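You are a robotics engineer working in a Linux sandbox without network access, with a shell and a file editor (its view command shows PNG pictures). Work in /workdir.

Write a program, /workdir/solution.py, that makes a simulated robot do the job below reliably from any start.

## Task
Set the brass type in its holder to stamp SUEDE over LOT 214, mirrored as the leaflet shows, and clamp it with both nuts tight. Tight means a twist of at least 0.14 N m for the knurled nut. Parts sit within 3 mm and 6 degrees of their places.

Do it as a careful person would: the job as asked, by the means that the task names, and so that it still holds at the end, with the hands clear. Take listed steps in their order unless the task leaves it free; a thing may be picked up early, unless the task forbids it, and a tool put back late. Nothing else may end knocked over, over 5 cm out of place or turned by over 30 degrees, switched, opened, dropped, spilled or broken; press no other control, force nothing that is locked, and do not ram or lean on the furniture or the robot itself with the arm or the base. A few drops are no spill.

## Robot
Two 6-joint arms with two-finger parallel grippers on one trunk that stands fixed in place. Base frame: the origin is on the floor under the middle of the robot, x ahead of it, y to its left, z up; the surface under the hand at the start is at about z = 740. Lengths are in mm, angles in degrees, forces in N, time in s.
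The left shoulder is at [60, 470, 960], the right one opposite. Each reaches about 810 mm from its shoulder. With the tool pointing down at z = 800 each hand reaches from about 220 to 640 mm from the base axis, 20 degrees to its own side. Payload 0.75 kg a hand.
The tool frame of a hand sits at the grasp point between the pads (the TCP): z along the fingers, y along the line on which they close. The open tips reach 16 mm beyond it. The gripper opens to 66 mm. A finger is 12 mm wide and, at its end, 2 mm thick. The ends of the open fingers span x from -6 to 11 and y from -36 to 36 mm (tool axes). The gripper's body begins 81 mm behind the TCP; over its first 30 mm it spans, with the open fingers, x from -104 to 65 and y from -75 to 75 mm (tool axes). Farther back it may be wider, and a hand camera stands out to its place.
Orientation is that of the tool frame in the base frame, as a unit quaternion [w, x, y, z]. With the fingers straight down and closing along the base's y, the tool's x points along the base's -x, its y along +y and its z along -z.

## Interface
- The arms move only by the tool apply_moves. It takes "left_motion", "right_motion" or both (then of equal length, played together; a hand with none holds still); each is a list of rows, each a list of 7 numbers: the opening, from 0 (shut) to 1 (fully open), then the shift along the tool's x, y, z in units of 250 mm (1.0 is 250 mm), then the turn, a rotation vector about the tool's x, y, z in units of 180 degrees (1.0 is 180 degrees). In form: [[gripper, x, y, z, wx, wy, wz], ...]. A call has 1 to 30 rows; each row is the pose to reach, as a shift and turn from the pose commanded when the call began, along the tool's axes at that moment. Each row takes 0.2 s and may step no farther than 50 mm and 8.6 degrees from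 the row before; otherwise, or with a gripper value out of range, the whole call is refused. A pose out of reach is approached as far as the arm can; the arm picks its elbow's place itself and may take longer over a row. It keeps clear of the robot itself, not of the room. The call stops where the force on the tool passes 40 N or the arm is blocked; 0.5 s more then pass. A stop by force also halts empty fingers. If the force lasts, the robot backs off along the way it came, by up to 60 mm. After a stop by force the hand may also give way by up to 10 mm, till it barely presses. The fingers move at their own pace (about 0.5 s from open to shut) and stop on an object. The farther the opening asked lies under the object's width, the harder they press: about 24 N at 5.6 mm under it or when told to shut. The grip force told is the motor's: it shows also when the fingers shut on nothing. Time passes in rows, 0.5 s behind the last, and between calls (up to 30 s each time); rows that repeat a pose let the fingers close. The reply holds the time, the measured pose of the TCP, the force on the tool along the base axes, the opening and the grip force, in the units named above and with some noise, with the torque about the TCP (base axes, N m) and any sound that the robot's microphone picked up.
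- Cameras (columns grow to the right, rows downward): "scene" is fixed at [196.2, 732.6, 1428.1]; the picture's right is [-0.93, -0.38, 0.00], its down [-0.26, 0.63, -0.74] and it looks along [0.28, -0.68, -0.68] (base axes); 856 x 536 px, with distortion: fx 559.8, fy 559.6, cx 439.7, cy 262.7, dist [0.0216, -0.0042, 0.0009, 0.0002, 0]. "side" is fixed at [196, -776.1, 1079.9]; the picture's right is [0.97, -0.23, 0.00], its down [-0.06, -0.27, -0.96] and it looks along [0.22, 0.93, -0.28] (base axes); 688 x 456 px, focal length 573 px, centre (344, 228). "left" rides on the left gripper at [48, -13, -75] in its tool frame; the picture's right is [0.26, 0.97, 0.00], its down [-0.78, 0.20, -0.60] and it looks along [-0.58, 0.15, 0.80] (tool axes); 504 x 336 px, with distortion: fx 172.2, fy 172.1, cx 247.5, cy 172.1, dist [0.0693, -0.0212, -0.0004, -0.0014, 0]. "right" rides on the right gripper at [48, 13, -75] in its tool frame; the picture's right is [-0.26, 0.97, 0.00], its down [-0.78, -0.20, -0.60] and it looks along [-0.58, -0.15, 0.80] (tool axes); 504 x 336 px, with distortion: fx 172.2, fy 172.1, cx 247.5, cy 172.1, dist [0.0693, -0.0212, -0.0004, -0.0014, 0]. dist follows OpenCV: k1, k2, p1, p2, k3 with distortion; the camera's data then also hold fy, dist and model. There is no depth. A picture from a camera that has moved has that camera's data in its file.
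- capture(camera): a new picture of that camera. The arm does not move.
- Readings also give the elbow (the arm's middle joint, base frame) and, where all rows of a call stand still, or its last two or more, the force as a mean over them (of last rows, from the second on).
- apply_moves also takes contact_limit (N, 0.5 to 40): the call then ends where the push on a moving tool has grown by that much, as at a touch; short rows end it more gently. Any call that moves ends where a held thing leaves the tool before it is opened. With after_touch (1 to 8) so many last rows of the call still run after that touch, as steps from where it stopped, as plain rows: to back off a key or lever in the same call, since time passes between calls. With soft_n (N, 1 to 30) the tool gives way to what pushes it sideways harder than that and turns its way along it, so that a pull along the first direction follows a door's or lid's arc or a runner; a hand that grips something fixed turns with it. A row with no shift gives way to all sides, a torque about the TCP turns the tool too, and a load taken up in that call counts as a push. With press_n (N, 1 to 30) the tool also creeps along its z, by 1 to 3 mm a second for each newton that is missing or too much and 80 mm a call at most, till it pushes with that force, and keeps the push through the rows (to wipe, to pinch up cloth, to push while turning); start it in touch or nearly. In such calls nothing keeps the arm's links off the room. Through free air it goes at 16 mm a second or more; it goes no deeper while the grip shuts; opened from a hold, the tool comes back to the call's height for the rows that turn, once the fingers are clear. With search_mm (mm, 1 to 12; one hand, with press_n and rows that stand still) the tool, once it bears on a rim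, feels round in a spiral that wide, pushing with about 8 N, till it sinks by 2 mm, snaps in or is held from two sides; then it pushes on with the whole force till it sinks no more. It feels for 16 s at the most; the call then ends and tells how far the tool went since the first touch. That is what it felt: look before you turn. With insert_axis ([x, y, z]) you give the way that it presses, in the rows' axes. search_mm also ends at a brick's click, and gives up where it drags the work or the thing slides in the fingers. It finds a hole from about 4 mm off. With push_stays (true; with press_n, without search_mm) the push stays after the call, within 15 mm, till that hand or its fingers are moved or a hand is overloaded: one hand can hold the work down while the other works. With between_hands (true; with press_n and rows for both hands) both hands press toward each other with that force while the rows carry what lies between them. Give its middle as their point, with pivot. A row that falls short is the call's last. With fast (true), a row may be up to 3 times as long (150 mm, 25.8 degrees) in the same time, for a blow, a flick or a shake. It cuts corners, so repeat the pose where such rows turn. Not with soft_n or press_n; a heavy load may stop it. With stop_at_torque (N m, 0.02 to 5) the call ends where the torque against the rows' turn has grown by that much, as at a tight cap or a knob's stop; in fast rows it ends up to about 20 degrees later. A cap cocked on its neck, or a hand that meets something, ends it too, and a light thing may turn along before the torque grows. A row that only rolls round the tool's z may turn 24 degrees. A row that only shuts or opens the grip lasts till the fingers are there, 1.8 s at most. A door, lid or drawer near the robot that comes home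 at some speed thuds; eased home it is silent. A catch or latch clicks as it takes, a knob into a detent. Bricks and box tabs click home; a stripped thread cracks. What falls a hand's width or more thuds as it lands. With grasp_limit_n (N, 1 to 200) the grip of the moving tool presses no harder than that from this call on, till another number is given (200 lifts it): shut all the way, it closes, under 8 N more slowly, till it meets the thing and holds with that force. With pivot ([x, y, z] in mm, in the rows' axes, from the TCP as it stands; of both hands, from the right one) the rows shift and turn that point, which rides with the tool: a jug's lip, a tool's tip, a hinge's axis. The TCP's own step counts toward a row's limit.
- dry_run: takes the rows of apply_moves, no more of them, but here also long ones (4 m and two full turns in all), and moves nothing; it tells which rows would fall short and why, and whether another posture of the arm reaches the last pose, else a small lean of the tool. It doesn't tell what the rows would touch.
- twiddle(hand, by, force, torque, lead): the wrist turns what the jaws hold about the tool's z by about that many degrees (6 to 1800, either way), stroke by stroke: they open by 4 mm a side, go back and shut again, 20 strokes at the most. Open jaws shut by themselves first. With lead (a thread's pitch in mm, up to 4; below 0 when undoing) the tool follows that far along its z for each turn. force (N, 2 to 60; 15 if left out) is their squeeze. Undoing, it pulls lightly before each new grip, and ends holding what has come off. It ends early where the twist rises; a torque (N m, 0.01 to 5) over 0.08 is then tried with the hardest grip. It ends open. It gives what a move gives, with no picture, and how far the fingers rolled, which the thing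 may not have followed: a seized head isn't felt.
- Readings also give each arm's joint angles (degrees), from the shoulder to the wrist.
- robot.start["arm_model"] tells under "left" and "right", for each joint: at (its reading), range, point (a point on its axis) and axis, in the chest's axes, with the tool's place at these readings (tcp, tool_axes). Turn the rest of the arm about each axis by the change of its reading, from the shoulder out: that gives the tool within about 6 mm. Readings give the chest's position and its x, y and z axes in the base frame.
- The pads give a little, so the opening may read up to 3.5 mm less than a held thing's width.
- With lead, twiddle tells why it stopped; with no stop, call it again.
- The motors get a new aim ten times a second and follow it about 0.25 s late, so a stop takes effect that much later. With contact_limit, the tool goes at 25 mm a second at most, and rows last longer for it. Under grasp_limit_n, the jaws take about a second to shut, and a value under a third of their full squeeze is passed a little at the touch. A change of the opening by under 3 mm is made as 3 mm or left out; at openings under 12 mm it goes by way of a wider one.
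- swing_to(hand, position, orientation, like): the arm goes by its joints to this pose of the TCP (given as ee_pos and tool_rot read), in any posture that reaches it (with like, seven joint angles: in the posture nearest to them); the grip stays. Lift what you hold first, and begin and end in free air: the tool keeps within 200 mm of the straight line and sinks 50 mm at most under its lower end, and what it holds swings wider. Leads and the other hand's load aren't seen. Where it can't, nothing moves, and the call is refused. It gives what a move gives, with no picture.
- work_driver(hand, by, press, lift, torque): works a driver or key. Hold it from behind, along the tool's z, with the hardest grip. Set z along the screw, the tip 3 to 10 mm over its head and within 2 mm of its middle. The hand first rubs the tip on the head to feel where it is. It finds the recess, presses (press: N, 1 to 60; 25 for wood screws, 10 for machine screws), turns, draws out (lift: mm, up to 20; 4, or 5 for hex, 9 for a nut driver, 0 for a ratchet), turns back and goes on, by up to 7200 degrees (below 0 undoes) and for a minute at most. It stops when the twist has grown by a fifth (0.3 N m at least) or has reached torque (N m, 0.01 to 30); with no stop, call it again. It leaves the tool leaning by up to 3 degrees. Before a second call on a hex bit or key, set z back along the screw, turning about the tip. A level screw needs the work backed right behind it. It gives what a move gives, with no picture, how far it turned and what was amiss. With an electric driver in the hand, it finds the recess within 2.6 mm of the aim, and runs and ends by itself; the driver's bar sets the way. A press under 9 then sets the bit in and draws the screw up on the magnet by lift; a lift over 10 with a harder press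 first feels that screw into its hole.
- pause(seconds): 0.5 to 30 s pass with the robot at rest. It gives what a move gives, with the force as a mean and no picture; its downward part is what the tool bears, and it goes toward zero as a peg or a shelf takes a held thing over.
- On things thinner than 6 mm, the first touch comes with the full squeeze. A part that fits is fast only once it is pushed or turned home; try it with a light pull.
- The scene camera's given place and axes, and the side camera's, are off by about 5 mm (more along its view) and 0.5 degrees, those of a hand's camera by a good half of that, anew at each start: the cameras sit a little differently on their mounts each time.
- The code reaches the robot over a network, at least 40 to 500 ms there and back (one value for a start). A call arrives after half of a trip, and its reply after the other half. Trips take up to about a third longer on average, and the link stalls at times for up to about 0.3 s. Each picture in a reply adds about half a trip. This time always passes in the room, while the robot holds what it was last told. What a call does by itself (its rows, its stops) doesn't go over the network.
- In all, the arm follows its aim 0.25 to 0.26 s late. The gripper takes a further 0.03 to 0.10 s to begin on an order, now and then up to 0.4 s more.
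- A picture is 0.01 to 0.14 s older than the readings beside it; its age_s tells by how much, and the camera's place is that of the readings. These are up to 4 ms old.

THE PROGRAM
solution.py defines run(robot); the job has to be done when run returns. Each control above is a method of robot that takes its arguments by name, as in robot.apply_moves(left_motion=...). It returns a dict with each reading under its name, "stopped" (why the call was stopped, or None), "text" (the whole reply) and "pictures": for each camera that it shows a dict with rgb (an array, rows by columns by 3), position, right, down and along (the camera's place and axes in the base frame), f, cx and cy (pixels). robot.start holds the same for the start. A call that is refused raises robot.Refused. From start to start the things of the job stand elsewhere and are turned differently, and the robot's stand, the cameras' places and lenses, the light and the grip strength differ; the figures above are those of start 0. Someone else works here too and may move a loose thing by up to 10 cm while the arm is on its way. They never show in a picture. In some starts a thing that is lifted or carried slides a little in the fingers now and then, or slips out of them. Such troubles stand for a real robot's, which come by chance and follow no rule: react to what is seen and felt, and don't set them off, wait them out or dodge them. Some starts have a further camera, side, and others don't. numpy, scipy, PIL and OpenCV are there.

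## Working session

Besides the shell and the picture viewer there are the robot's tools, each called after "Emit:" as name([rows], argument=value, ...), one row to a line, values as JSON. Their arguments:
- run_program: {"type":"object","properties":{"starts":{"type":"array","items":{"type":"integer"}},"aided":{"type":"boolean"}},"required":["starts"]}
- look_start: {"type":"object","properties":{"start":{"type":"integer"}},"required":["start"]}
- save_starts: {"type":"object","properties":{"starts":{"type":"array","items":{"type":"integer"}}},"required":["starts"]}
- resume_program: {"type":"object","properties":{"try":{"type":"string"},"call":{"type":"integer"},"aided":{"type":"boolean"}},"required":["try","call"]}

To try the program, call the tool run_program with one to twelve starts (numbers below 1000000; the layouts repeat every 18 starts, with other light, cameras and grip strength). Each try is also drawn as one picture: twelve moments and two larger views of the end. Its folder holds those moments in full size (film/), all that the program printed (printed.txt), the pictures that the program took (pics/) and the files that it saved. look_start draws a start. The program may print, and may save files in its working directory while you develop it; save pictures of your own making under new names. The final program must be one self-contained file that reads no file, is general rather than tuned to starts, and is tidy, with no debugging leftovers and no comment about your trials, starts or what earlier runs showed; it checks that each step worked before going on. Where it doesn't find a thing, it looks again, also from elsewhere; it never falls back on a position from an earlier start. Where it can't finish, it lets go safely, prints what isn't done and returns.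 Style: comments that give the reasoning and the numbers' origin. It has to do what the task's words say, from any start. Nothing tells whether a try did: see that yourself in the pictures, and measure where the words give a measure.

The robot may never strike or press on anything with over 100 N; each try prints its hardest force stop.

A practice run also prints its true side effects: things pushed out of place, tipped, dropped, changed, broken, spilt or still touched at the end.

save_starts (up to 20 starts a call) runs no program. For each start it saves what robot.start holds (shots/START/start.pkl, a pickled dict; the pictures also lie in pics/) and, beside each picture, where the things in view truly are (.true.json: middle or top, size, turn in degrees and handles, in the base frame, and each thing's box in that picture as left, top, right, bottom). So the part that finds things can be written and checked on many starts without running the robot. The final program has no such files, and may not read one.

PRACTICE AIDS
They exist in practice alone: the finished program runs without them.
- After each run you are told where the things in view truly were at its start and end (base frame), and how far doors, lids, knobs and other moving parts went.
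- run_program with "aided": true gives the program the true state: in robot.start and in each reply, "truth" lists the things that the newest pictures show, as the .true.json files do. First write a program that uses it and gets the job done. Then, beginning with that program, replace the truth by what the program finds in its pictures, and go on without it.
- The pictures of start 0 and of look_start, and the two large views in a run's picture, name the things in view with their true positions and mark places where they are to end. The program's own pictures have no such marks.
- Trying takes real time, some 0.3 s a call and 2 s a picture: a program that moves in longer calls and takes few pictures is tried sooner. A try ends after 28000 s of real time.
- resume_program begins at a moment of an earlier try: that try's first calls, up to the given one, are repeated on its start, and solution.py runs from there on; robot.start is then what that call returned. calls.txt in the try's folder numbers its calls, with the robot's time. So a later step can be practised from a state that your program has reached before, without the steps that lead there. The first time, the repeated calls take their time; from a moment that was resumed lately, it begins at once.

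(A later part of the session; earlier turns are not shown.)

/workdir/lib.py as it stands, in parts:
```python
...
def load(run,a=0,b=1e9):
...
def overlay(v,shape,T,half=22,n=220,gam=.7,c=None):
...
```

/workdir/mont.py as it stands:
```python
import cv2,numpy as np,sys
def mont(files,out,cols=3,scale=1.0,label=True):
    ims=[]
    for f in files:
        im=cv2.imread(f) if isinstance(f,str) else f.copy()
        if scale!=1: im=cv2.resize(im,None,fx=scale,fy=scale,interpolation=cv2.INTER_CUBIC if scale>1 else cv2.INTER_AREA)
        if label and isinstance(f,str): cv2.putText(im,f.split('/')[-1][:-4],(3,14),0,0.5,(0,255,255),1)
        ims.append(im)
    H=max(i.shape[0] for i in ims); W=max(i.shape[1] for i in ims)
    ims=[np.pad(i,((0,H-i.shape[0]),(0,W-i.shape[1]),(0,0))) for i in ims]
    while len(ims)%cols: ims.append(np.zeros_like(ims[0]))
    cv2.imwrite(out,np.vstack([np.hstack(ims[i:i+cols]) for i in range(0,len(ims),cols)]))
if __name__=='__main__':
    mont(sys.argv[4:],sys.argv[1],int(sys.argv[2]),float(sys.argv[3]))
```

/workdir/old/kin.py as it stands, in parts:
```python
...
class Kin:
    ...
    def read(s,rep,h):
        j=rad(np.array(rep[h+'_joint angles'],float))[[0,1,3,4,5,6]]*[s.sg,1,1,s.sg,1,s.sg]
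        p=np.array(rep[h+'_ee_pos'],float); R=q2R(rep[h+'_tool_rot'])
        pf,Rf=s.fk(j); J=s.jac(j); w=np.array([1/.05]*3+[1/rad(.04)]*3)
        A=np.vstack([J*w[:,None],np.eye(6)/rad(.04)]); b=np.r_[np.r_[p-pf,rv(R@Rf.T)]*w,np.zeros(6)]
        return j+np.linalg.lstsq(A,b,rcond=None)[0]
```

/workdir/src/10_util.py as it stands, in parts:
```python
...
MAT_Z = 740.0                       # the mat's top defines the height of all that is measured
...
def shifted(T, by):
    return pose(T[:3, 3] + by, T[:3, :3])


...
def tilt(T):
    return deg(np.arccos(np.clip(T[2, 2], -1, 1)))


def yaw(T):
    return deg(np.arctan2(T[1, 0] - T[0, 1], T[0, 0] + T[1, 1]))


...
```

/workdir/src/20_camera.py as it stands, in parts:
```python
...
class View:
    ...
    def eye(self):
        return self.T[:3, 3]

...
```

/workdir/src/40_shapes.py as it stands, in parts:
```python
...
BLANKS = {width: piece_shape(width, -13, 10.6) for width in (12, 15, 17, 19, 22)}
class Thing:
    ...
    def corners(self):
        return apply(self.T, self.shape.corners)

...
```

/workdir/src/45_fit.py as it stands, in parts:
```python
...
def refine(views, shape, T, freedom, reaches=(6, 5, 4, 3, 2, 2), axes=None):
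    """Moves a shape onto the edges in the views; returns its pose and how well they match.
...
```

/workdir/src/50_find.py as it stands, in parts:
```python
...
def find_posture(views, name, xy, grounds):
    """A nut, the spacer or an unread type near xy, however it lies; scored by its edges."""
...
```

```bash
cd /workdir && cat src/65_plan.py src/70_handle.py
```

```text
# ---------------------------------------------------------------- planning how to move a thing

LEANS = np.arange(0, 360, 7.5)      # the directions of approach about a line of closing
APPROACH, RELEASE = 12.0, 7.0       # how much wider than a thing the fingers come and go
EXTRA_MOVE = 3.0                    # the cost of a move; a lean of 30 degrees costs 1
# Places of the fingertips against the middle of a pinch: to the side of it, and past it.
FINGERTIPS = np.array(list(itertools.product((0, -2, 2, -4, 4), (0,), (4.5, 3.2, 2, 0.5, -1))))
LOOSE_HOLD = (FINGERTIPS[:, 0] / 7) ** 2 + ((4.5 - FINGERTIPS[:, 2]) / 6) ** 2


def pinches(thing, along=0.0):
    """Where the pads may take a thing: line of closing, middle and width, in its own axes."""
    if thing.name == "nut":
        return [(about(Z, a) @ Y, 0 * Z, NUT) for a in range(0, 360, 20)]
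    if thing.name == "bar":         # so flat that it stays as the pads meet it, also askew
        lines = [about(X, roll) @ Y * s for roll in range(-25, 26, 5) for s in (1, -1)]
        return [(line, along * X, abs(line) @ [0, BAR_WIDTH, BAR_HEIGHT]) for line in lines]
    body = thing.shape.parts[1]
    middle, width = Z * (body.z0 + body.z1) / 2, 2 * body.outline[1, 0] + 0.4
    return [(s * axis, middle, size) for axis, size in ((Y, BODY), (X, width)) for s in (1, -1)]


def from_above(line):
    """The tool's axes for closing along a line, with the fingers as steep as they can be."""
    side = unit(np.cross(Z, line))
    return np.array([side, line, np.cross(side, line)]).T


class Move(NamedTuple):
    """An arm takes a thing at the tool pose `grasp` and brings it to `target`."""

    arm: Arm
    grasp: np.ndarray       # in the thing's axes, like the pinch's line and middle
    line: np.ndarray
    middle: np.ndarray
    width: float
    target: np.ndarray
    rest: np.ndarray        # where the thing comes to rest from there
    final: bool


class Planner:
    """The cheapest chain of moves that takes a thing to one of its goals.

    Far places can be reached only with a leaning hand, and a piece that lies on its side must
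    be stood up, so a thing may have to be put down on a free spot and taken anew. The states
    are its present pose, the goals and a set of such resting poses; a grip joins two states if
    it is within reach at both. Clearances are checked only along the best chain.
    """

    def __init__(self, bench, thing, goals, lean_cost=1.0, holds=None):
        self.bench, self.thing = bench, thing
        self.states = np.array([thing.T, *goals, *self.resting_poses()])
        self.final = np.isin(np.arange(len(self.states)), 1 + np.arange(len(goals)))
        self.grips = [(arm, pose(middle, from_above(line) @ about(Y, lean)), width)
                      for arm in bench.arms for line, middle, width in holds or pinches(thing) for lean in LEANS]
        self.frames = np.array([frame for _, frame, _ in self.grips])
        self.checked = {}

        level = self.costs(self.states, np.eye(3))
        self.take, self.put = level.copy(), level.copy()
        self.roll, self.tip = np.zeros(len(self.grips)), np.zeros(level.shape)
        # Taken a little askew, a piece turns flat to the pads.
        for degrees in () if thing.name == "bar" else (-12, 12):
            cost = self.costs(self.states[:1], about(X, degrees))[0] + 1
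            self.roll[cost < self.take[0]], self.take[0] = degrees, np.minimum(cost, self.take[0])
        # Put down tipped about the line of closing, it falls onto its base, if that leaves
        # 8 degrees to toppling. The tool then stands as for a neighbouring lean.
        size = np.ptp(thing.shape.corners, axis=0)
        limit = deg(np.arctan2(np.where(abs(self.frames[:, 1, 1]) > 0.5, size[0], size[1]), size[2])) - 8
        for steps in range(-6, 7):
            cost = np.roll(level.reshape(-1, len(LEANS)), -steps, 1).reshape(level.shape) + abs(steps) / 2
            better = (cost < self.put) & (abs(steps) * LEANS[1] <= limit) & ~self.final[:, None]
            self.tip[better], self.put[better] = steps * LEANS[1], cost[better]
        self.put[0] = np.inf
        self.put[self.final] *= lean_cost
        if not goals:                   # it is only to be stood up, anywhere
            self.final[1:] = self.states[1:, 2, 2] > 0.99
        self.take[0] += [0.2 * (arm is not bench.active) + 20 * abs(frame[2, 1]) for arm, frame, _ in self.grips]

    def resting_poses(self):
        if self.thing.name == "bar":
            return []
        shape = self.thing.shape
        if self.thing.name == "nut":
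            ups, yaws = [Z, -Z], range(0, 360, 20)
        else:
            _, end, side, _ = resting_ups(shape)
            ups = [Z, end, -end, side, side * [1, -1, 1]] if tilt(self.thing.T) > 20 else [Z]
            yaws = range(0, 360, 30)
        return [resting(shape, up, spot[:2], spot[2], degrees)
                for spot in self.bench.free_spots(self.thing) for up in ups for degrees in yaws]

    def costs(self, states, twist):
        """For each state and grip, with the tool turned by `twist`: lean and nearness of limits."""
        T = states[:, None] @ (self.frames @ pose(R=twist) @ pose([-PAD_X, 0, 3 - TIP]))
        cost = np.full(T.shape[:2], np.inf)
        for arm in self.bench.arms:
            steep = (T[..., 2, 2] < -np.cos(rad(53))) & [grip[0] is arm for grip in self.grips]
            low = T[steep]
            slack = arm.slack(np.array([low, pose(45 * Z) @ low, low @ pose(-45 * Z)])).min(0)
            palm = (low[:, 2, :3] @ PALM_CORNERS.T).min(1) + low[:, 2, 3] - MAT_Z
            lean = deg(np.arccos(-low[:, 2, 2].clip(-1, 1)))
            cost[steep] = np.where((slack > 0) & (palm > 7),
                                   (lean / 30) ** 2 + ramp(slack, 10, 0) + 2 * ramp(palm, 25, 7), np.inf)
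        return cost

    def best_chain(self):
        """(from, grip, to) for each move, by value iteration; empty if there is none."""
        to_go = np.where(self.final, 0, np.inf)
        for _ in range(5):
            holding = (self.put + to_go[:, None]).min(0)
            to_go = np.where(self.final, 0, (self.take + holding).min(1) + EXTRA_MOVE)
        chain, state = [], 0
        while np.isfinite(to_go[0]) and not self.final[state]:
            grip = np.argmin(self.take[state] + holding)
            chain.append((state, grip, np.argmin(self.put[:, grip] + to_go)))
            state = chain[-1][2]
        return chain

    def target(self, state, grip):
        T, corners = self.states[state], self.thing.shape.corners
        R = about((T @ self.frames[grip])[:3, 1], self.tip[state, grip]) @ T[:3, :3]
        return pose(T[:3, 3] + Z * ((corners @ T[2, :3]).min() - (corners @ R[2]).min()), R)

    def grasps(self, grip, askew):
        """The tool's poses in the thing's axes for each of the fingertips' places."""
        frame = self.frames[grip] @ pose(R=about(X, self.roll[grip] * askew))
        grasps = frame @ [pose(place - [PAD_X, 0, TIP]) for place in FINGERTIPS]
        if self.thing.name == "bar":
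            # No finger fits between bar and type, so the tips go no deeper than its underside.
            # Held off its middle it droops, so what touches it is centred.
            pads = apply(grasps[0], finger_points(self.grips[grip][2], range(12))[:, :, ::2].reshape(2, -1, 3))
            deeper = frame[:3, 2] * (pads[..., 2].min(1).max() + BAR_HEIGHT / 2 - 0.3) / -frame[2, 2]
            touching = (pads + deeper)[abs(pads[..., 2] + deeper[2]) < BAR_HEIGHT / 2]
            grasps = pose(deeper + X * (frame[0, 3] - touching[:, 0].mean())) @ grasps
        return grasps

    def crowding(self, taking, state, grip):
        """What each place of the fingertips costs at one end of a move; the best is charged once."""
        if (taking, state, grip) not in self.checked:
            width, grasps = self.grips[grip][2], self.grasps(grip, taking and state == 0)
            poses = (self.states[state] if taking else self.target(state, grip)) @ grasps
            wide = width + (APPROACH if taking else RELEASE)
            if self.thing.name == "bar":
                usable = (FINGERTIPS[:, 0] == 0) & (FINGERTIPS[:, 2] > 3)
            elif self.thing.name == "nut":          # on the wrist's axis
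                usable = (FINGERTIPS[:, 0] == PAD_X) & (FINGERTIPS[:, 2] > 0)
            else:                                   # off the piece's own foot
                fingers = finger_points(width + 3, range(0, 24, 2)).reshape(-1, 3)
                usable = np.array([self.thing.shape.distance(apply(T, fingers)).min() > 1.4
                                   for T in self.grasps(grip, False)])
            room = np.where(usable, 20.0, 0)
            # The open hand comes and goes along its fingers, the loaded one straight up and down.
            for height, (way, gap) in itertools.product((0, 7, 18, 35), ((-poses[0, :3, 2], wide), (Z, width + 2))):
                if (room > 0.6).any():
                    raised = pose(way * height) @ poses[room > 0.6]
                    room[room > 0.6] = np.minimum(room[room > 0.6], self.bench.room(raised, gap, [self.thing]))
            cost = np.where(room > 0.6, 2 * ramp(room, 3, 0) ** 2, np.inf) + LOOSE_HOLD
            (self.take if taking else self.put)[state, grip] += max(cost.min() - 0.3, 0)
            self.checked[taking, state, grip] = cost
        return self.checked[taking, state, grip]

    def first_move(self):
        while len(self.checked) < 1500:
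            chain, known = self.best_chain(), len(self.checked)
            if not chain:
                break
            costs = [self.crowding(True, start, grip) + self.crowding(False, end, grip)
                     for start, grip, end in chain]
            blocked = [link for link, cost in zip(chain, costs) if np.isinf(cost.min())]
            if len(self.checked) == known and blocked:      # each end is free, but not for one hold
                self.put[blocked[0][2], blocked[0][1]] = np.inf
            elif len(self.checked) == known:
                _, grip, end = chain[0]
                arm, frame, width = self.grips[grip]
                return Move(arm, self.grasps(grip, True)[costs[0].argmin()], frame[:3, 1], frame[:3, 3], width,
                            self.target(end, grip), self.states[end], self.final[end])
        raise Trouble(f"no way was found to move the {self.thing.name}")


# ---------------------------------------------------------------- taking and putting down

class Handler(Bench):
    """Moves loose things, checking by picture and by the fingers' gap at each step."""

    def screened(self, view, subject):
        """The view without the load and the small things that may stand before the subject."""
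        things = [thing for thing in self.loose + self.fitted if thing is not subject]
        if subject.name not in ("holder", "bar"):
            things = [thing for thing in things if thing.name != "bar"
                      and norm(thing.at - view.eye) < norm(subject.at - view.eye)]
        if self.held:
            things.append(self.held.moved(view.arm.tool))
        return view.without([solid for thing in things for solid in thing.solids])

    def confirm(self, view, thing):
        """Sharpens a thing's pose from a close picture, and reads a type that has been stood up."""
        views = [self.screened(view, thing)]
        level = tilt(thing.T) < 3
        if thing.kind == "type" and level:
            unread = thing.name == "type"
            seen = read_face(views, thing.T, (-10, 0, 10) + (170, 180, 190) * unread, FLAT)
            T, score, there = seen.T, seen.score, (unread or seen.name == thing.name) and seen.score > 0.85
            if there:
                thing.name, thing.shape = seen.name, seen.shape
        else:
            T, score = refine(views, thing.shape, thing.T, FLAT if level else (3, 3, 0.3, 2, 2, 6), axes=np.eye(3))
            there = score > 0.22 and looks_like(views, Thing(thing.name, T, thing.shape))
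        say('  confirm', thing.name, (T - thing.T)[:3, 3], round(score, 2), there, truth_miss(self, thing.name, T))  # DEV
        if thing.name == "bar":         # this one view hardly shows where it lies lengthwise
            slid = (inv(thing.T) @ T)[0, 3]
            T, there = T @ pose(-slid * X), there and abs(slid) < 2.5
        if not there:
            raise Lost(thing)
        thing.T = T

    def grasp(self, thing, move):
        """Shuts the fingers on a thing and returns its pose in the tool frame; None, with the
        hand still open, if it lies otherwise than planned."""
        arm, planned = move.arm, thing.T
        self.travel(arm, self.hover(thing.T @ move.grasp @ pose(-30 * Z)), move.width + APPROACH)
        self.confirm(arm.look(), thing)
        if norm((thing.T - planned)[:3, 3]) > 3 or angle(thing.T, planned) > 4 and thing.kind != "nut":
            return None
        if thing.kind == "nut":         # its turn about its own axis means nothing
            thing.T = pose(thing.at, planned[:3, :3])
        goal = thing.T @ move.grasp
        arm.approach(goal @ pose(-Z), -30 * goal[:3, 2], 5)
        if norm((arm.tool - goal)[:3, 3]) > 6:
            raise Lost(thing)
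        arm.settle(goal, 1.3, 0.7 if thing.name == "bar" else 1.2, -6 * goal[:3, 2])
        arm.grip(0)
        say('  grasp', thing.name, arm.name, 'lean', round(180 - tilt(arm.tool)), 'width', move.width, 'gap', arm.gap, 'final', move.final, (inv(goal) @ arm.tool)[:3, 3])  # DEV
        if not move.width - 4.5 < arm.gap < move.width + 1.5:
            raise Lost(thing)

        # The pads centre the thing and turn it flat to them.
        T = inv(arm.tool) @ thing.T
        R = turn(np.cross(T[:3, :3] @ move.line, Y))
        T = pose(PAD_X * X + TIP * Z, R) @ pose(-PAD_X * X - TIP * Z) @ T
        return shifted(T, -apply(T, move.middle)[1] * Y)

    def fetch(self, thing, goals, lean_cost=1.0):
        """Brings a thing into the hand, in a grip that suits one of its goals; returns that move."""
        for _ in range(8):
            move = Planner(self, thing, goals, lean_cost).first_move()
            T = self.grasp(thing, move)
            if T is not None:
                self.loose.remove(thing)
                self.held, self.origin = Thing(thing.name, T, thing.shape), move.arm.tool
                self.rise()
                if move.final:
                    return move
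                thing = self.put_down(move)
        raise Trouble(f"the {thing.name} does not come to lie well")

    def rise(self, **options):
        """Up to where the hand may travel; at the end of the arm's reach, also inward."""
        arm = self.active
        height = (self.hover(arm.tool, self.load_points(), arm.gap) - arm.tool)[2, 3]
        inward = unit((arm.shoulder - arm.tool[:3, 3]) * [1, 1, 0])
        for slope in (0, 0.15, 0.5):
            top = shifted(arm.tool, height * (Z + slope * inward))
            if arm.slack(top) > min(arm.slack(arm.tool), 0) - 4:
                break
        if height > 1:
            arm.line(top, **options)

    def carry(self, goal):
        """Takes the load to above a tool pose, and looks at how it sits in the fingers now."""
        arm = self.active
        self.travel(arm, self.hover(goal, self.load_points(), arm.gap))
        view = arm.look()
        self.check_load(view)
        return view

    def check_load(self, view):
        """Measures the load's pose in the fingers, for it may have slid or swung."""
        tool, held = view.arm.tool, self.held
        if view.arm.gap < 4:
            raise Trouble(f"the {held.name} has slipped out of the fingers")
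        freedom = (0.02, 0.7, 0.5, 3, 8, 1) if held.name == "bar" else (1, 0.7, 1, 1, 6, 1)
        T, score = refine([view], held.shape, tool @ held.T, freedom, (9, 6, 5, 4, 3, 2, 2), tool[:3, :3])
        say('  load', held.name, (inv(tool) @ T - held.T)[:3, 3], deg(turn_of((inv(tool) @ T)[:3, :3] @ held.T[:3, :3].T)), round(score, 2), 'gap', view.arm.gap, truth_miss(self, held.name, T))  # DEV
        view.meta['load'] = held.name, held.T  # DEV
        if score < 0.2:
            raise Trouble(f"the {held.name} does not sit well in the fingers")
        held.T = inv(tool) @ T

    def let_go(self):
        """Opens the hand and draws it back. Returns the load, if any, as it was let go."""
        arm = self.active
        if arm.opening == 0:
            arm.grip(arm.gap + RELEASE + 1)
        thing, self.held = self.held and self.held.moved(arm.tool), None
        back = arm.tool @ pose(-30 * Z)
        if arm.slack(back) > -4 and self.room(back, arm.gap) > min(self.room(arm.tool, arm.gap), 3):
            arm.line(back, step=10, ease=False, learning=0)
        self.rise(learning=0)
        return thing

    def lower(self, goal):
        self.active.line(shifted(goal, 6 * Z), ease=False, learning=0)
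        self.active.line(shifted(goal, -0.3 * Z), step=3, learning=0)

    def put_down(self, move):
        self.carry(move.target @ inv(self.held.T))
        self.lower(move.target @ inv(self.held.T))
        thing = self.let_go()
        thing.T = pose([*thing.at[:2], move.rest[2, 3]], move.rest[:3, :3])
        self.loose.append(thing)
        self.confirm(move.arm.look(), thing)
        return thing

    def check_holder(self, views):
        """Follows the holder, which may have shifted, and all that is in it."""
        views = [self.screened(view, self.holder) for view in views]
        T, score = refine(views, self.holder.shape, self.holder.T, FLAT)
        say('  holder', (T - self.holder.T)[:2, 3], round(yaw(T @ inv(self.holder.T)), 2), round(score, 2), [view.located is not None for view in views])  # DEV
        if score < 0.25:
            raise Lost(self.holder)
        self.move_holder(T)

    def recover(self):
        """Brings the hand into free air, open and empty; a load goes back to where it was taken."""
        arm = self.active
        if not arm:
            return
        if self.held and arm.gap > 4 and arm.opening == 0:
            self.rise(learning=0)
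            arm.resync()
            self.travel(arm, self.hover(self.origin, self.load_points(), arm.gap))
            self.lower(shifted(self.origin, Z))
        if self.held:
            self.astray.append(self.held.moved(arm.tool))
        self.let_go()
        arm.resync()

    def insist(self, step, *details):
        """Runs a step again after each trouble, having looked anew for what went astray."""
        trouble = None
        for _ in range(8):
            try:
                if trouble:
                    self.recover()
                while self.astray:
                    self.search(self.astray.pop())
                return step(*details)
            except (Trouble, self.robot.Refused) as error:
                say('TROUBLE', error)  # DEV
                trouble = str(error)
                if isinstance(error, Lost):
                    self.astray.append(error.thing)
        raise Trouble(trouble)
```

```bash
cd /workdir && cat src/80_job.py src/dev.py
```

```text
# ---------------------------------------------------------------- the job

# The leaflet's two lines, with the red stripe toward the setter: each is set from right to left.
LINES = {ROW_Y: ("S", "U", "E", "D", "E"), -ROW_Y: ("L", "O", "T", "spacer", "2", "1", "4")}
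SYMMETRIC = ("O", "1", "spacer", "bar")         # the same after a half turn
GLYPH_TOP = 13 + FACE - POCKET_DEPTH            # heights over the holder's top
NUT_HOME, NUT_ON_TIP = BAR_HEIGHT + NUT_HEIGHT / 2, 16.3
PITCH = 1.0
# Over the 0.14 N m asked by the reading's friction and twice its scatter, and under the 0.3 at
# which a nut rolls out of the pads. Past its seat a nut takes 0.015 N m more for each degree.
TIGHT = 0.23
# Places to try in turn (mm) where a hole does not find its stud at once.
FEELING = [0 * Z] + [about(Z, 135 * k) @ X * (0.6 + 0.08 * k) for k in range(8)]


class Job(Handler):

    def __init__(self, robot):
        super().__init__(robot)
        self.placed = {}        # the thing last put at each place of the holder

    def at_place(self, place):
        thing = self.placed.get(place)
        return thing if thing in self.fitted else None

    def fit(self, place, thing):
        self.placed[place] = thing
        self.fitted.append(thing)
        return thing

    def local(self, T):
        return inv(self.holder.T) @ T

    def find(self, name):
        """A loose thing by its name. Type that lies with its face hidden is stood up and read."""
        kind, searched = "type" if name in SORTS else name, False
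        while not (things := [thing for thing in self.loose if thing.name == name]):
            unread = [thing for thing in self.loose if thing.name == kind]
            if unread:
                likeliest = min(unread, key=lambda thing: abs(np.ptp(thing.shape.corners[:, 0]) - WIDTH[name]))
                self.put_down(self.fetch(likeliest, []))
            elif searched:
                raise Trouble(f"no {name} was found")
            else:
                searched = True
                self.search_everywhere(kind)
        return things[0]

    # ---- a load over its seat, which is a pose in the holder's axes

    def tool_for(self, seat, shift):
        return self.holder.T @ shifted(seat, shift) @ inv(self.held.T)

    def offset(self, seat):
        return (self.local(self.active.tool @ self.held.T) - seat)[:3, 3]

    def bring(self, thing, seats, lean_cost=1.0):
        """Carries a thing to above one of the seats, and returns that one."""
        if thing.name in SYMMETRIC:
            seats = [seat @ pose(R=about(Z, half)) for seat in seats for half in (0, 180)]
        move = self.fetch(thing, [self.holder.T @ seat for seat in seats], lean_cost)
        seat = self.local(move.target)
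        self.check_holder([self.carry(self.tool_for(seat, 0))])
        return seat

    def line_up(self, seat, shift, sideways, height):
        """Brings the load exactly to the seat plus a shift, after a last look from there."""
        arm = self.active
        arm.approach(self.tool_for(seat, shift + Z), 7 * Z)
        view = arm.look()
        self.check_load(view)
        self.check_holder([view])
        arm.approach(self.tool_for(seat, shift), 6 * Z)
        arm.settle(self.tool_for(seat, shift), sideways, height)

    # ---- the type

    @staticmethod
    def seat_of(y, index):
        """The rows are 1.4 mm shorter than their pockets; each piece is pushed to the right."""
        *before, name = LINES[y][:index + 1]
        x = POCKET_END - sum(WIDTH[other] for other in before) - WIDTH[name] / 2
        return pose([x, y, -POCKET_DEPTH - SHAPES[name].corners[:, 2].min()])

    def set_piece(self, y, index):
        name = LINES[y][index]
        seat = self.bring(self.find(name), [self.seat_of(y, index)])
        arm, outward = self.active, np.sign(y)
        last, hemmed = index == len(LINES[y]) - 1, self.at_place((y, index + 1))

        def move_to(*shift):
            arm.line(self.tool_for(seat, shift), step=2.5, learning=0)

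        # It comes down clear of its neighbour. The last one has no such room in the pocket, so
        # it closes up the row while still over the rim, and slides down the neighbour's side.
        for dy in (0.1, 0.7, -0.6, 1.3, -1.2):
            dx = -0.7 if hemmed else -3
            self.line_up(seat, np.array([dx, dy * outward, POCKET_DEPTH + 2]), 0.6, 1.2)
            over = self.offset(seat)  # DEV
            if last:
                dx = 1.5
                move_to(dx, dy * outward, POCKET_DEPTH + 1.5)
            move_to(dx, dy * outward, -1.5)
            say('  over', over, 'down', self.offset(seat))  # DEV
            if self.offset(seat)[2] < 3:
                break
        else:
            raise Trouble(f"the {name} does not go into its pocket")
        # Against its neighbour, and against the outer wall to leave the bar the most room.
        move_to(0 if last or hemmed else 2.5, 2 * outward, 0.7)
        say('  slid', self.offset(seat))  # DEV
        move_to(self.offset(seat)[0], self.offset(seat)[1], -0.5)
        self.fit((y, index), self.let_go()).T = self.holder.T @ seat
        self.check_pieces([arm.look()], [(y, index)])

    def check_pieces(self, views, places):
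        """Raises Lost for a piece that also further pictures do not show well seated."""
        self.check_holder(views)
        for place in places:
            thing, shown = self.at_place(place), views
            while not self.well_seated(shown, thing, self.seat_of(*place)):
                if len(shown) > len(views) + 2:
                    raise Lost(thing)
                shown = self.look_round(thing.at, 110, 1, shown)

    def well_seated(self, views, thing, seat):
        views = [self.screened(view, thing) for view in views]
        T, score = refine(views, thing.shape, thing.T, (2, 1, 1, 2, 2, 3))
        there = score > 0.15 if thing.name == "spacer" else glyph_match(views, thing.name, T) > 0.75
        miss = self.local(T) @ inv(seat)
        say('  seated', thing.name, (self.local(T) - seat)[:3, 3], round(tilt(miss), 1), round(wrap(yaw(miss), 180), 1), round(score, 2), thing.name != 'spacer' and round(glyph_match(views, thing.name, T), 2), len(views))  # DEV
        # A row that is not closed up leaves its pieces short of their seats by the play at most.
        if there and (abs(self.local(T) - seat)[:3, 3] < [2.3, 1.8, 1.8]).all() and max(
                tilt(miss), abs(wrap(yaw(miss), 180))) < 5:
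            thing.T = T
            return True
        return False

    def set_type(self):
        places = [(y, index) for y, names in LINES.items() for index in range(len(names))]

        def proofread():
            for place in places:
                if not self.at_place(place):
                    self.set_piece(*place)
            self.check_pieces(self.look_round(self.holder.at, 120, 3), places)

        for place in places:
            say('PIECE', LINES[place[0]][place[1]]); checkpoint(self, f'piece{places.index(place)}')  # DEV
            self.insist(lambda: self.at_place(place) or self.set_piece(*place))
        self.insist(proofread)

    # ---- the bar

    def measure_bar(self, bar, guesses):
        """Fits the bar to a close picture of each end, starting from the best of the guesses."""
        views = [self.look_at(apply(bar.T, x * X), 110) for x in (STUD_X, -STUD_X)]
        screened = [self.screened(view, bar) for view in views]
        T, score = max((refine(screened, bar.shape, guess, (3, 3, 1, 2, 1, 3)) for guess in guesses),
                       key=lambda fit: fit[1])
        say('  bar', apply(self.local(T), [[82, 0, 0], [-82, 0, 0]]).ravel(), round(score, 2), truth_miss(self, 'bar', T))  # DEV
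        if score < 0.3:
            raise Lost(bar)
        bar.T = T
        if bar in self.fitted:
            self.check_holder(views)
            bar.T = T

    def drop_bar(self):
        """The fingers have to stay above the glyphs, so the bar falls the last bit onto its studs."""
        bar = self.find("bar")
        self.measure_bar(bar, [bar.T])
        seat = self.bring(bar, [pose([0, 0, 32])])
        arm = self.active
        points = np.vstack([finger_points(arm.gap + RELEASE, [0]).reshape(-1, 3), self.load_points()])
        lowest = apply(self.local(self.tool_for(seat, 0)), points)[:, 2].min()
        self.line_up(seat, (GLYPH_TOP + 1.2 - lowest) * Z, 0.4, 0.7)
        say('  drop from', self.offset(seat) + [0, 0, 32])  # DEV
        self.fit("bar", self.let_go())

    def guide_bar(self, bar, holes):
        """Takes the bar by its higher end, beyond the type, and feels it onto its studs."""
        high = np.argmax(holes[:, 2])
        move = Planner(self, bar, [shifted(bar.T, -min(holes[high, 2] - BAR_HEIGHT, 8) * Z)],
                       holds=pinches(bar, (68, -68)[high])).first_move()
        arm, T = move.arm, self.grasp(bar, move)
        if T is None:
            return
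        start = self.local(arm.tool)
        holes = apply(start @ T, [STUD_X * X, -STUD_X * X])
        span = holes[0] - holes[1]
        straight = pose(R=about(Z, -deg(np.arctan(span[1] / span[0])))) @ pose(-holes.mean(0) * [1, 1, 0])
        fall = holes[high, 2] - BAR_HEIGHT / 2
        for shift in FEELING:
            over = self.holder.T @ shifted(straight @ start, shift + Z)
            arm.approach(over, 4 * Z, learning=0.2)
            arm.line(shifted(over, -min(fall, 12) * Z), step=2.5, learning=0)
            say('  guided', (self.local(arm.tool) - straight @ start)[:3, 3], fall)  # DEV
            if (start - self.local(arm.tool))[2, 3] > min(fall, 12) - 4:
                break
        self.let_go()

    def set_bar(self):
        if not self.at_place("bar"):
            self.drop_bar()
        bar = self.at_place("bar")
        for _ in range(5):
            # Each end lies on the holder, on its stud's tip or on the type.
            heights = np.array([0, STUD_HEIGHT, GLYPH_TOP + 1]) + BAR_HEIGHT / 2
            self.measure_bar(bar, [self.holder.T @ pose([0, 0, (a + b) / 2], turn(Y * (b - a) / 2 / STUD_X))
                                   for a, b in itertools.product(heights, repeat=2)])
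            holes = apply(self.local(bar.T), [STUD_X * X, -STUD_X * X])
            if holes[:, 2].max() < BAR_HEIGHT / 2 + 1.8:
                return
            self.guide_bar(bar, holes)
        raise Trouble("the bar does not go down over its studs")

    # ---- the nuts

    def start_nut(self, x):
        """Sets a nut on the stud's tip, into whose chamfer it sinks by 2.5 mm, and turns it on."""
        seat = self.bring(self.find("nut"), [pose([x, 0, NUT_ON_TIP], about(Z, degrees) @ about(X, flip))
                                             for degrees in range(0, 360, 20) for flip in (0, 180)], 30)
        arm = self.active
        for shift in FEELING:
            self.line_up(seat, shift + 4 * Z, 0.4, 0.8)
            over = self.offset(seat)  # DEV
            arm.line(self.tool_for(seat, shift - 1.2 * Z), step=2, learning=0)
            say('  over', over, 'down', self.offset(seat))  # DEV
            if self.offset(seat)[2] < 1.2:
                break
        else:
            raise Trouble("the nut does not find its stud")
        self.held = None
        nut = self.fit(x, Thing("nut", self.holder.T @ pose([x, 0, NUT_ON_TIP])))
        rolls = self.free_rolls(arm, arm.joints_for(arm.tool), nut)
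        if rolls[0] - 10 < deg(arm.q[5]) < rolls[1]:
            arm.spin(rolls[1] - deg(arm.q[5]), stop_at_torque=0.2)
        arm.grip(NUT + RELEASE + 1)

    def free_rolls(self, arm, q, nut):
        """The widest range of the wrist's roll in which the hand is clear and its pads stay
        within 5 degrees of upright."""
        rolls = np.arange(-160, 161, 4)
        poses = np.array([arm.tool_at(np.r_[q[:5], rad(roll)]) for roll in rolls])
        free = ((arm.slack(poses) > -3) & (abs(poses[:, 2, 1]) < np.sin(rad(5)))
                & (self.room(poses, NUT + RELEASE + 1, [nut, self.at_place("bar")]) > 1))
        runs, _ = ndimage.label(free)
        widest = rolls[runs == np.argmax(np.bincount(runs, free))]
        return (widest[0], widest[-1]) if free.any() else (0, 0)

    def stroke_for(self, nut):
        """The arm, the tool's pose at the start of a stroke and the stroke's length in degrees.
        The tool's axis goes through the nut, and leans only as far as the reach demands."""
        for lean, arm in itertools.product(range(30), sorted(self.arms, key=lambda arm: arm is not self.active)):
            outward = unit((nut.at - arm.shoulder) * [1, 1, 0])
            T = pose(nut.at, about(np.cross(outward, Z), lean) @ from_above(np.cross(Z, outward)))
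            q = arm.joints_for(T @ pose((2 - TIP) * Z))
            if (q[:5] > LOWEST[:5]).all() and (q[:5] < HIGHEST[:5]).all():
                first, last = self.free_rolls(arm, q, nut)
                if last - first > 20:
                    # The fingertips' lowest corner stays 2 mm above the nut's underside.
                    T = arm.tool_at(np.r_[q[:5], rad(first)])
                    lowest = apply(T, finger_points(NUT, [0]).reshape(-1, 3))[:, 2].min()
                    return arm, T @ pose(Z * (lowest - nut.at[2] + NUT_HEIGHT / 2 - 2)), last - first
        raise Trouble("the nut cannot be reached")

    def measure_nut(self, view, nut):
        """Its height over the holder, to about 0.5 mm."""
        self.check_holder([view])
        T, score = refine([view], nut.shape, nut.T, (0.3, 0.3, 2, 1, 1, 0.01))
        say('  nut', self.local(T)[:3, 3], round(score, 2), truth_miss(self, 'nut', T))  # DEV
        if score < 0.2 or not looks_like([view], nut):
            raise Lost(nut)
        return self.local(T)[2, 3]

    def tighten(self, arm, stroke):
        """Turns in small steps until the twist says tight (True) or the stroke is used up."""
        twists = [0, 0, 0]
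        while stroke > 0:
            step = 2 if twists[-1] > 0.1 else 7
            arm.spin(step)
            stroke -= step
            twists.append(arm.twist)
            if np.mean(twists[-3:]) > TIGHT:
                say('  twists', np.array(twists[-12:]), arm.gap)  # DEV
                return True
        say('  twists', np.array(twists[3:]).mean(), np.array(twists[3:]).max(), arm.gap)  # DEV
        return False

    def set_nut(self, x):
        if not self.at_place(x):
            self.start_nut(x)
        nut, turned = self.at_place(x), 0
        while turned < 360 * ((NUT_ON_TIP - NUT_HOME) / PITCH + 4):
            arm, start, stroke = self.stroke_for(nut)
            if arm is self.active and norm((arm.tool - start)[:3, 3]) < 8 and arm.tool[:3, 2] @ start[:3, 2] > 0.998:
                arm.spin(deg(arm.joints_for(start) - arm.q)[5])
            else:
                self.let_go() if self.active else None
                self.travel(arm, self.hover(start), NUT + RELEASE + 1)
                self.check_holder([arm.look()])
                arm.approach(self.stroke_for(nut)[1], 20 * Z, 4)
            height = self.measure_nut(arm.look(), nut)
            nut.T = self.holder.T @ pose([x, 0, max(height, NUT_HOME)])
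            arm.settle(self.stroke_for(nut)[1], 0.7, 1.0, 4 * Z)
            arm.grip(0)
            say('  stroke', arm.name, 'lean', round(180 - tilt(arm.tool)), stroke, 'gap', arm.gap, apply(self.local(arm.tool), TIP * Z) - x * X)  # DEV
            if not NUT - 4.5 < arm.gap < NUT + 1:
                raise Trouble("the fingers missed the nut")
            # Quickly while it is surely off the bar, then feeling for the twist.
            quick = np.clip((height - NUT_HOME - 0.9) / PITCH * 360, 0, stroke)
            if quick > 0:
                arm.spin(quick, stop_at_torque=0.2)
            tight = quick < stroke and self.tighten(arm, stroke - quick)
            arm.grip(NUT + RELEASE + 1)
            turned += stroke
            nut.T = self.holder.T @ pose([x, 0, max(height - stroke / 360 * PITCH, NUT_HOME)])
            if tight:
                if self.measure_nut(arm.look(), nut) > NUT_HOME + 1.5:
                    raise Trouble("a nut binds before it meets the bar")
                self.let_go()
                return
        raise Trouble("a nut does not get tight")


def run(robot):
    job = Job(robot)
    steps = [("finding the parts", lambda: job.insist(job.survey)),
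             ("setting the type", job.set_type),
             ("laying on the bar", lambda: job.insist(job.set_bar)),
             ("tightening the first nut", lambda: job.insist(job.set_nut, STUD_X)),
             ("tightening the second nut", lambda: job.insist(job.set_nut, -STUD_X))]
    try:
        while steps:
            say('STEP', steps[0][0]); job.layout and checkpoint(job, steps[0][0])  # DEV
            steps[0][1]()
            steps.pop(0)
    except Trouble as trouble:
        print(f"Not done: {', '.join(name for name, _ in steps)} ({trouble}).")
    job.astray = []
    try:
        job.insist(lambda: job.active and (job.recover(), job.park(job.active)))
    except Trouble as trouble:
        print(f"The hand could not be taken clear ({trouble}).")

# ---- development only
import pickle, time, traceback, builtins
np.set_printoptions(precision=2,suppress=True,linewidth=170)
class Spy:
    def __init__(s,r): s.r=r; s.start=r.start; s.Refused=r.Refused; s.log=[('start',{},r.start)]; s.truth=r.start.get('truth'); s.now=0
    def __getattr__(s,name):
        def call(**kw):
            rep=getattr(s.r,name)(**kw); slim=dict(rep,pictures={c:{k:v for k,v in p.items() if k!='rgb'} for c,p in rep.get('pictures',{}).items()})
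            s.log.append((name,kw,slim)); s.now=rep.get('time_s',s.now); return rep
        return call
VIEWS=[]; DUMP={}; SPY=[]
def say(*a):
    with open('say.txt','a') as f: builtins.print(f'[{len(SPY[0].log)-1} {SPY[0].now:.0f}s]',*a,file=f)
_look=Arm.look
def look(self,*a,**k):
    v=_look(self,*a,**k); v.meta=dict(call=len(self.robot.log)-1,T=v.T,arm=self.name,gains=self.gains,gap=self.gap,cam=self.camera,q=v.q,located=v.located); VIEWS.append(v.meta); return v
Arm.look=look
_place=Arm.place
def place(self,v):
    _place(self,v)
    if hasattr(v,'meta'): v.meta.update(T=v.T,cam=self.camera)
Arm.place=place
FOLLOW=DUMP['follow']=[]
_follow=Arm.follow
def follow(self,path,opening=None,ease=True,learning=.35,**o):
    q0,free=self.q,learning>0; _follow(self,path,opening,ease,learning,**o)
    FOLLOW.append(dict(call=len(self.robot.log)-1,arm=self.name,q0=q0,path=path,q=self.q,bias=self.bias.copy(),ease=ease,free=free,cmd=self.command,shoulder=self.shoulder))
Arm.follow=follow
def state_of(b):
    th=lambda t:t and dict(name=t.name,T=t.T,score=t.score,parts=[(p.outline,p.z0,p.z1) for p in t.shape.parts])
    L=b.layout
    return dict(fits=[a.fit.copy() for a in b.arms],sight=[list(a.sightings) for a in b.arms],bias=[a.bias.copy() for a in b.arms],
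        layout=L and dict(low=L.low,high=L.high,middle=L.middle,front=L.front,fixtures=[th(t) for t in L.fixtures]),
        holder=th(b.holder),rest=th(b.rest),loose=[th(t) for t in b.loose],fitted=[th(t) for t in b.fitted])
def checkpoint(b,key,**more):
    th=lambda t:t and dict(name=t.name,T=t.T,score=t.score,parts=[(p.outline,p.z0,p.z1) for p in t.shape.parts])
    s=state_of(b); s.update(call=len(b.robot.log)-1,held=th(b.held),active=b.active and b.active.name,more=more,origin=b.origin,placed={k:b.fitted.index(t) for k,t in b.placed.items() if t in b.fitted},
        arms=[{k:copy.deepcopy(v) for k,v in a.__dict__.items() if k not in('robot','reply')} for a in b.arms],
        plain={k:copy.deepcopy(v) for k,v in b.__dict__.items() if k not in('placed','astray','robot','arms','layout','holder','rest','loose','fitted','active','held','random') and isinstance(v,(int,float,dict,set,list,tuple))})
    DUMP[key]=s
def thing_of(t):
    if t is None: return None
    if t['name'] in SHAPES: return Thing(t['name'],t['T'],score=t['score'])
    parts=[Prism(*p) for p in t['parts']]
    return Thing(t['name'],t['T'],Shape(parts,[p.edges(1.8) if t['name']=='type' else p.edges(200) for p in parts]),t['score'])
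def restore(spy,s):
    b=Job.__new__(Job); b.robot=spy; b.arms=[]; b.random=np.random.default_rng(0); b.__dict__.update(s.get('plain',{}))
    for a in s['arms']:
        arm=Arm.__new__(Arm); arm.__dict__.update(a); arm.robot=spy; b.arms.append(arm)
        if arm.name+'_ee_pos' in spy.start: arm.take(spy.start)
    L=b.layout=Layout.__new__(Layout); L.__dict__.update(s['layout']); L.fixtures=[thing_of(t) for t in L.fixtures]
    L.leaflet=L.fixtures[0]; L.boards=[t for t in L.fixtures if t.name=='board']
    b.holder,b.rest,b.held=(thing_of(s[k]) for k in ('holder','rest','held'))
    b.loose=[thing_of(t) for t in s['loose']]; b.fitted=[thing_of(t) for t in s['fitted']]
    b.astray=[]; b.placed={k:b.fitted[i] for k,i in s.get('placed',{}).items()}; b.origin=s.get('origin')
    b.active={a.name:a for a in b.arms}.get(s['active']); return b
def dump(spy):
    import resource
    say('END cpu',round(time.process_time()),'MB',resource.getrusage(0).ru_maxrss//1024)
    pickle.dump(dict(log=spy.log,views=VIEWS,dump=DUMP),open('log.pkl','wb'))
def truth_miss(b,name,T):
    """estimate minus the nearest true thing, in the frame tied to the holder"""
    rep=b.robot.log[-1][2]
    if not rep.get('truth'): return ''
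    th=rep['truth']; th=th['things'] if isinstance(th,dict) else th
    h=[t for t in th if 'holder' in t['name']]
    if h and 'off' not in DUMP and b.holder: DUMP['off']=(apply(b.holder.T,[0,-3.1,0])-h[0]['centre'])*[1,1,0]
    if 'off' not in DUMP or not th: return ''
    t=min(th,key=lambda t:norm(T[:3,3]-DUMP['off']-t['centre']))
    return f"true{T[:3,3]-DUMP['off']-t['centre']} yaw {wrap(yaw(T)-t['yaw'],180):.0f} tilt {tilt(T):.0f}/{t['tilt']}"
real_run=run
def main(spy): real_run(spy)
def run(robot):
    spy=Spy(robot); SPY.append(spy)
    try: main(spy)
    except Exception as e:
        say(traceback.format_exc()); builtins.print('EXC',repr(e)[:100])
    finally: dump(spy)
```

```bash
cd /workdir && cat exp20.py | head -50; awk -F'[][ ]' '$2>=345 && $2<=385' runs/036_start5/say.txt | cut -c1-170; cat lib.py | head -60; ls
```

```text
def main(spy):
    b=Job(spy); arm=b.arms[0]; b.arms[1].resync(); b.park(b.arms[1]); arm.resync()
    out=DUMP['exp']=[]
    d=unit(np.array([0.7,-0.7,0]))
    def variant(T,name):
        back=6*Z
        starts=np.tile(shifted(T,back),(len(TWISTS),1,1)); starts[:,:3,:3]=TWISTS@T[:3,:3]
        runs=deg(arm.joints_for(T)-arm.joints_for(starts))
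        start=starts[np.argmax(np.nan_to_num(abs(runs)/[0.4,0.5,0.8,0.8,0.8,0.8]).min(1).clip(0,1))]
        if name.startswith('straight'): start=shifted(T,10*Z)
        rows=4 if 'slow' in name else 2
        path=np.vstack([arm.q,arm.line_path(arm.tool,start,12),arm.joints_for(np.array([between(start,T,s) for s in np.r_[0,np.linspace(0,1,rows+1)]]))])
        ways=np.clip(np.diff(path,axis=0)/rad(0.04),-1,1)
        c=[arm.aim_for(q,w) for q,w in zip(path,[ways[0],*ways])]
        if name=='ease': c+=[c[-1],c[-1],arm.aim_for(path[-1],0)]
        if name=='halfease': c+=[c[-1],c[-1],arm.aim_for(path[-1],ways[-1]*0.5)]
        if name=='hold': c+=[c[-1],c[-1]]
        arm.send(c)
        return arm.q-path[-1],(arm.tool-T)[:3,3]
    for r,lean in ((560,0),(625,15)):
        T=pose([*(arm.shoulder+r*d)[:2],830],about(np.cross(d,Z),lean)@DOWN)
        arm.swing(arm.joints_for(shifted(T,10*Z)))
        for k in range(3): arm.approach(T,6*Z)
        say('elbow',deg(arm.q[2]))
        for name in ('ease','hold','none','halfease','slow','straight','straightslow'):
            m=[variant(T,name) for k in range(13)][1:]
            J=deg(np.array([x[0] for x in m])); P=np.array([x[1] for x in m]); P=np.c_[P@d,P@np.cross(Z,d),P[:,2]]
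            say(f'{name:13}','joint std',J.std(0),'tcp mean',P.mean(0),'std',P.std(0))
[347 890s]   holder [0.15 0.08] -0.01 0.63 [True]
[347 890s]   seated D [ 0.46 -0.01  1.25] 1.5 -0.7 0.62 0.96 1
[347 890s] PIECE E
[350 900s]   confirm type [ 0.58 -0.66  0.03] 0.57 True true[ 1.15  0.49 -0.37] yaw 1 tilt 100/99
[352 906s]   grasp type right lean 3 width 19.0 gap 18.5 final False [ 0.01  1.06 -0.96]
[355 913s]   load type [-1.16  0.2   0.  ] [ 0.1  -9.69 -0.19] 0.52 gap 18.5 true[ 0.46  2.43 -1.04] yaw 0 tilt 110/99
[361 924s]   confirm type [1.35 3.6  0.03] 0.54 True true[ 0.53  8.38 -0.33] yaw 0 tilt 101/99
[363 929s]   confirm type [0.35 1.13 0.01] 0.52 True true[ 0.88  9.51 -0.32] yaw 1 tilt 101/99
[366 938s]   grasp type right lean 34 width 19.0 gap 18.5 final True [ 0.47 -0.82 -0.73]
[369 948s]   load type [-0.09 -0.02  0.44] [-0.05 18.4  -0.09] 0.36 gap 18.5 true[ -1.57   1.12 -10.18] yaw 1 tilt 12/28
[374 956s]   confirm type [-8.45 -6.2  -0.  ] 0.53 False true[-24.19   2.24   3.  ] yaw -1 tilt 0/99
[374 956s] TROUBLE the type is not where it was expected
import glob,pickle,sys,json,time
for f in sorted(glob.glob('/workdir/src/[0-9]*.py')): exec(compile(open(f).read(),f,'exec'))
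from mont import mont
say=print; truth_miss=lambda *a:''; checkpoint=lambda *a:0
np.set_printoptions(precision=2,suppress=True,linewidth=170)
def load(run,a=0,b=1e9):
    f=sorted(glob.glob(f'/workdir/runs/{run}/log.pkl'))[-1]; d=pickle.load(open(f,'rb')); V=[]
    caps=[i for i,l in enumerate(d['log']) if l[0]=='capture']
    files=sorted(glob.glob(f[:-7]+'pics/*.png'),key=lambda s:int(s.split('/')[-1].split('_')[0])); files=dict(zip(caps[::-1],files[::-1]))
    for m in d['views']:
        if not a<=m['call']<=b: continue
        p=d['log'][m['call']][2]['pictures'][m['arm']]
        v=View(p if 'rgb' in p else dict(p,rgb=cv2.imread(files[m['call']])[...,::-1]),m['gains']); v.__dict__.update(m); v.tool=v.T@inv(v.cam); V.append(v.without(finger_solids(v.tool,v.gap)))
    return d,V
def bgr(a): return np.ascontiguousarray(np.clip(a,0,255).astype(np.uint8)[...,::-1])
def rect(v,T,x0,x1,y0,y1,s,img=None):
    """plane z=0 of frame T, x to the right, y up"""
    xs,ys=np.arange(x0,x1,s)+s/2,np.arange(y1,y0,-s)-s/2
    P=np.stack([*np.meshgrid(xs,ys),np.zeros((len(ys),len(xs)))],-1)
    return cv2.remap(v.rgb if img is None else img,v.pixels(apply(T,P)).astype(np.float32),None,cv2.INTER_CUBIC)
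def gridded(im,x0,x1,y0,y1,s,step=10,gam=1.0,lines=False):
    im=bgr(255*(np.clip(im,0,255)/255)**gam)
    for x in range(int(np.ceil(x0/step))*step,int(x1),step):
        u=int((x-x0)/s); cv2.line(im,(u,0),(u,im.shape[0] if lines else 14),(0,200,255) if x==0 else (0,200,0),1); cv2.putText(im,str(x),(u+1,10),0,.33,(0,0,255))
    for y in range(int(np.ceil(y0/step))*step,int(y1),step):
        u=int((y1-y)/s); cv2.line(im,(0,u),(im.shape[1] if lines else 14,u),(0,200,255) if y==0 else (0,200,0),1); cv2.putText(im,str(y),(0,u-1),0,.33,(0,0,255))
    return im
def stack(vs,T,x0,x1,y0,y1,s,pw=2):
    acc=0;W=0
    xs,ys=np.arange(x0,x1,s)+s/2,np.arange(y1,y0,-s)-s/2
    P=apply(T,np.stack([*np.meshgrid(xs,ys),np.zeros((len(ys),len(xs)))],-1))
    for v in vs:
        uv=v.pixels(P).astype(np.float32); d=v.eye-P; r=norm(d,axis=-1)
        w=v.sees(uv)*(np.maximum(d@T[:3,2],0)/r**2*100)**pw
        acc=acc+w[...,None]*cv2.remap(v.rgb,uv,None,cv2.INTER_CUBIC); W=W+w
    return (acc/(W[...,None]+1e-9)).astype(np.float32)
def facing(v,c,half=24,n=160):
    """virtual upright camera aimed at c"""
    d=unit(c-v.eye); r=unit(np.cross(d,Z)); u=np.cross(r,d)
    return rect(v,pose(c,np.array([r,u,-d]).T),-half,half,-half,half,2*half/n)
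def overlay(v,shape,T,half=22,n=220,gam=.7,c=None):
    c=T[:3,3] if c is None else c
    d=unit(c-v.eye); r=unit(np.cross(d,Z)); u=np.cross(r,d); F=pose(c,np.array([r,u,-d]).T)
    im=bgr(255*(np.clip(rect(v,F,-half,half,-half,half,2*half/n),0,255)/255)**gam)
    if shape is None: return im
    m=shape.marks[~shape.hides(shape.marks[:,:3],apply(inv(T),v.eye))]
    P=apply(inv(F)@T,m[:,:3]); e=apply(inv(F),v.eye); P=P[:,:2]*e[2]/(e[2]-P[:,2:])
    for x,y in P:
        i,j=int((half-y)*n/2/half),int((x+half)*n/2/half)
        if 0<=i<n and 0<=j<n: im[i,j]=(0,0,255) if n<200 else (0,255,0)
    return im
def groups(run):
    d,V=load(run); G={}
    for v in V:
        if v.tag: G.setdefault(tuple(v.tag[1]),[]).append(v)
    out=[]
    for t in d['dump']['truth']:
        c=np.array(t['centre'])+d['dump']['off']
        vs=[v for k in G for v in G[k] if v.tag[0]==t['name'] and norm(np.array(k)-c)<(3 if t['size'][0]<100 else 100)]
        out.append((t,c,vs))
__pycache__
build.sh
cal.pkl
calls.py
crop.py
ed.py
exp1.py
exp10.py
exp11.py
exp12.py
exp2.py
exp20.py
exp21.py
exp3.py
exp4.py
exp5.py
exp6.py
exp7.py
exp8.py
exp9.py
explib.py
fol.py
fric.pkl
glyphs.pkl
glyphs2.pkl
items.pkl
lib.py
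m1.py
m10.py
m11.py
m12.py
m13.py
m14.py
m15.py
m16.py
m17.py
m18.py
m19.py
m2.py
m20.py
m21.py
m22.py
m23.py
m24.py
m25.py
m26.py
m27.py
m28.py
m29.py
m3.py
m30.py
m31.py
m32.py
m33.py
m34.py
m35.py
m36.py
m37.py
m4.py
m40.py
m41.py
m5.py
m6.py
m7.py
m8.py
m9.py
mkres.py
mont.py
o.png
o1.png
old
pics
plot.py
probe.pkl
res.py
runs
shots
solution.py
src
start0
summ.py
survey.py
tr.py
v
vs0.pkl
```

```bash
cd /workdir && cat crop.py; python3 - <<'E'
import pickle
d=pickle.load(open('runs/036_start5/log.pkl','rb'))
print(d['dump'].keys()); print(d['dump']['off'])
for c in (350,355,361,363,369,374):
    th=d['log'][c][2]['truth']; th=th['things'] if isinstance(th,dict) else th
    print(c,[(t['name'],t['centre'],t['yaw'],t['tilt']) for t in th if t['tilt']>5])
E
```

```text
# crop.py run half x,y,z|holder calls... : upright virtual close-ups
exec(open('/workdir/lib.py').read())
calls=list(map(int,sys.argv[4:])); d,V=load(sys.argv[1],min(calls),max(calls)); ims=[]
H=[s for s in d['dump'].values() if isinstance(s,dict) and s.get('holder')][-1]['holder']['T']
p=np.array(eval(sys.argv[3].replace('h','')),float); c=apply(H,p) if 'h' in sys.argv[3] else p+d['dump'].get('off',0)
for v in V:
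    if v.call in calls:
        im=overlay(v,None,pose(c),float(sys.argv[2]),280); cv2.putText(im,str(v.call),(3,14),0,.5,(0,255,255)); ims.append(im)
while len(ims)>4 and len(ims)%4: ims.append(0*ims[0])
cv2.imwrite('o.png',np.vstack([np.hstack(ims[i:i+4]) for i in range(0,len(ims),4)]))
dict_keys(['follow', 'setting the type', 'piece0', 'off', 'piece1', 'piece2', 'piece3', 'piece4', 'piece5', 'piece6', 'piece7', 'piece8', 'piece9', 'piece10'])
[-18.5416461  -19.98667777   0.        ]
350 [('brass type', [487.0, -373.0, 750.0], 158.0, 99)]
355 [('brass type', [347.0, 16.0, 801.0], -180.0, 99)]
361 [('brass type', [349.0, 11.0, 750.0], -180.0, 99)]
363 [('brass type', [349.0, 11.0, 750.0], -180.0, 99)]
369 [('brass type', [462.0, -134.0, 818.0], -121.0, 28)]
374 [('brass type', [474.0, -145.0, 760.0], -121.0, 99)]
```

```bash
cd /workdir && cat > m42.py <<'E'
exec(open('/workdir/lib.py').read())
d,V=load('036_start5',350,374); off=d['dump']['off']
sh=BLANKS[19]; ims=[]
for v,c,yw in ((V[0],(487,-373,750),158),(V[2],(349,11,750),180),(V[3],(349,11,750),180)):
    t=find_posture([v],'type',(np.array(c)+off)[:2],[MAT_Z]); print(v.call,t.at-off,yaw(t.T),tilt(t.T),t.score,np.ptp(t.shape.corners[:,0]))
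    ims.append(overlay(v,t.shape,t.T,30,260))
    if v.call==363:
        for s in (-12,-9,-6,-3,0,3,6,9,12):
            T,sc=refine([v],sh,shifted(t.T,[0,s,0]),(3,3,.3,2,2,6),axes=np.eye(3)); print(s,T[:3,3]-off,round(sc,2))
            if s==9: ims.append(overlay(v,sh,T,30,260,c=t.at))
cv2.imwrite('o.png',np.hstack(ims))
E
python3 m42.py
```

```text
350 [ 488.03 -372.6   749.64] -22.836010903433902 100.74650086799082 0.5421851766197221 18.6
361 [349.65  10.53 749.65] 0.30278327343152095 100.75085330791612 0.7157633256319057 18.6
363 [349.67  10.84 749.65] -0.8059050130831478 100.74956182809132 0.7811428076292816 18.6
-12 [349.17  -0.27 749.57] 0.43
-9 [349.39   1.51 749.63] 0.44
-6 [349.65  10.49 749.86] 0.77
-3 [349.67  10.67 749.79] 0.8
0 [349.68  10.73 749.76] 0.8
3 [349.68  10.78 749.73] 0.8
6 [349.84  16.86 749.71] 0.44
9 [349.89  20.55 749.66] 0.52
12 [349.89  20.62 749.62] 0.52
```

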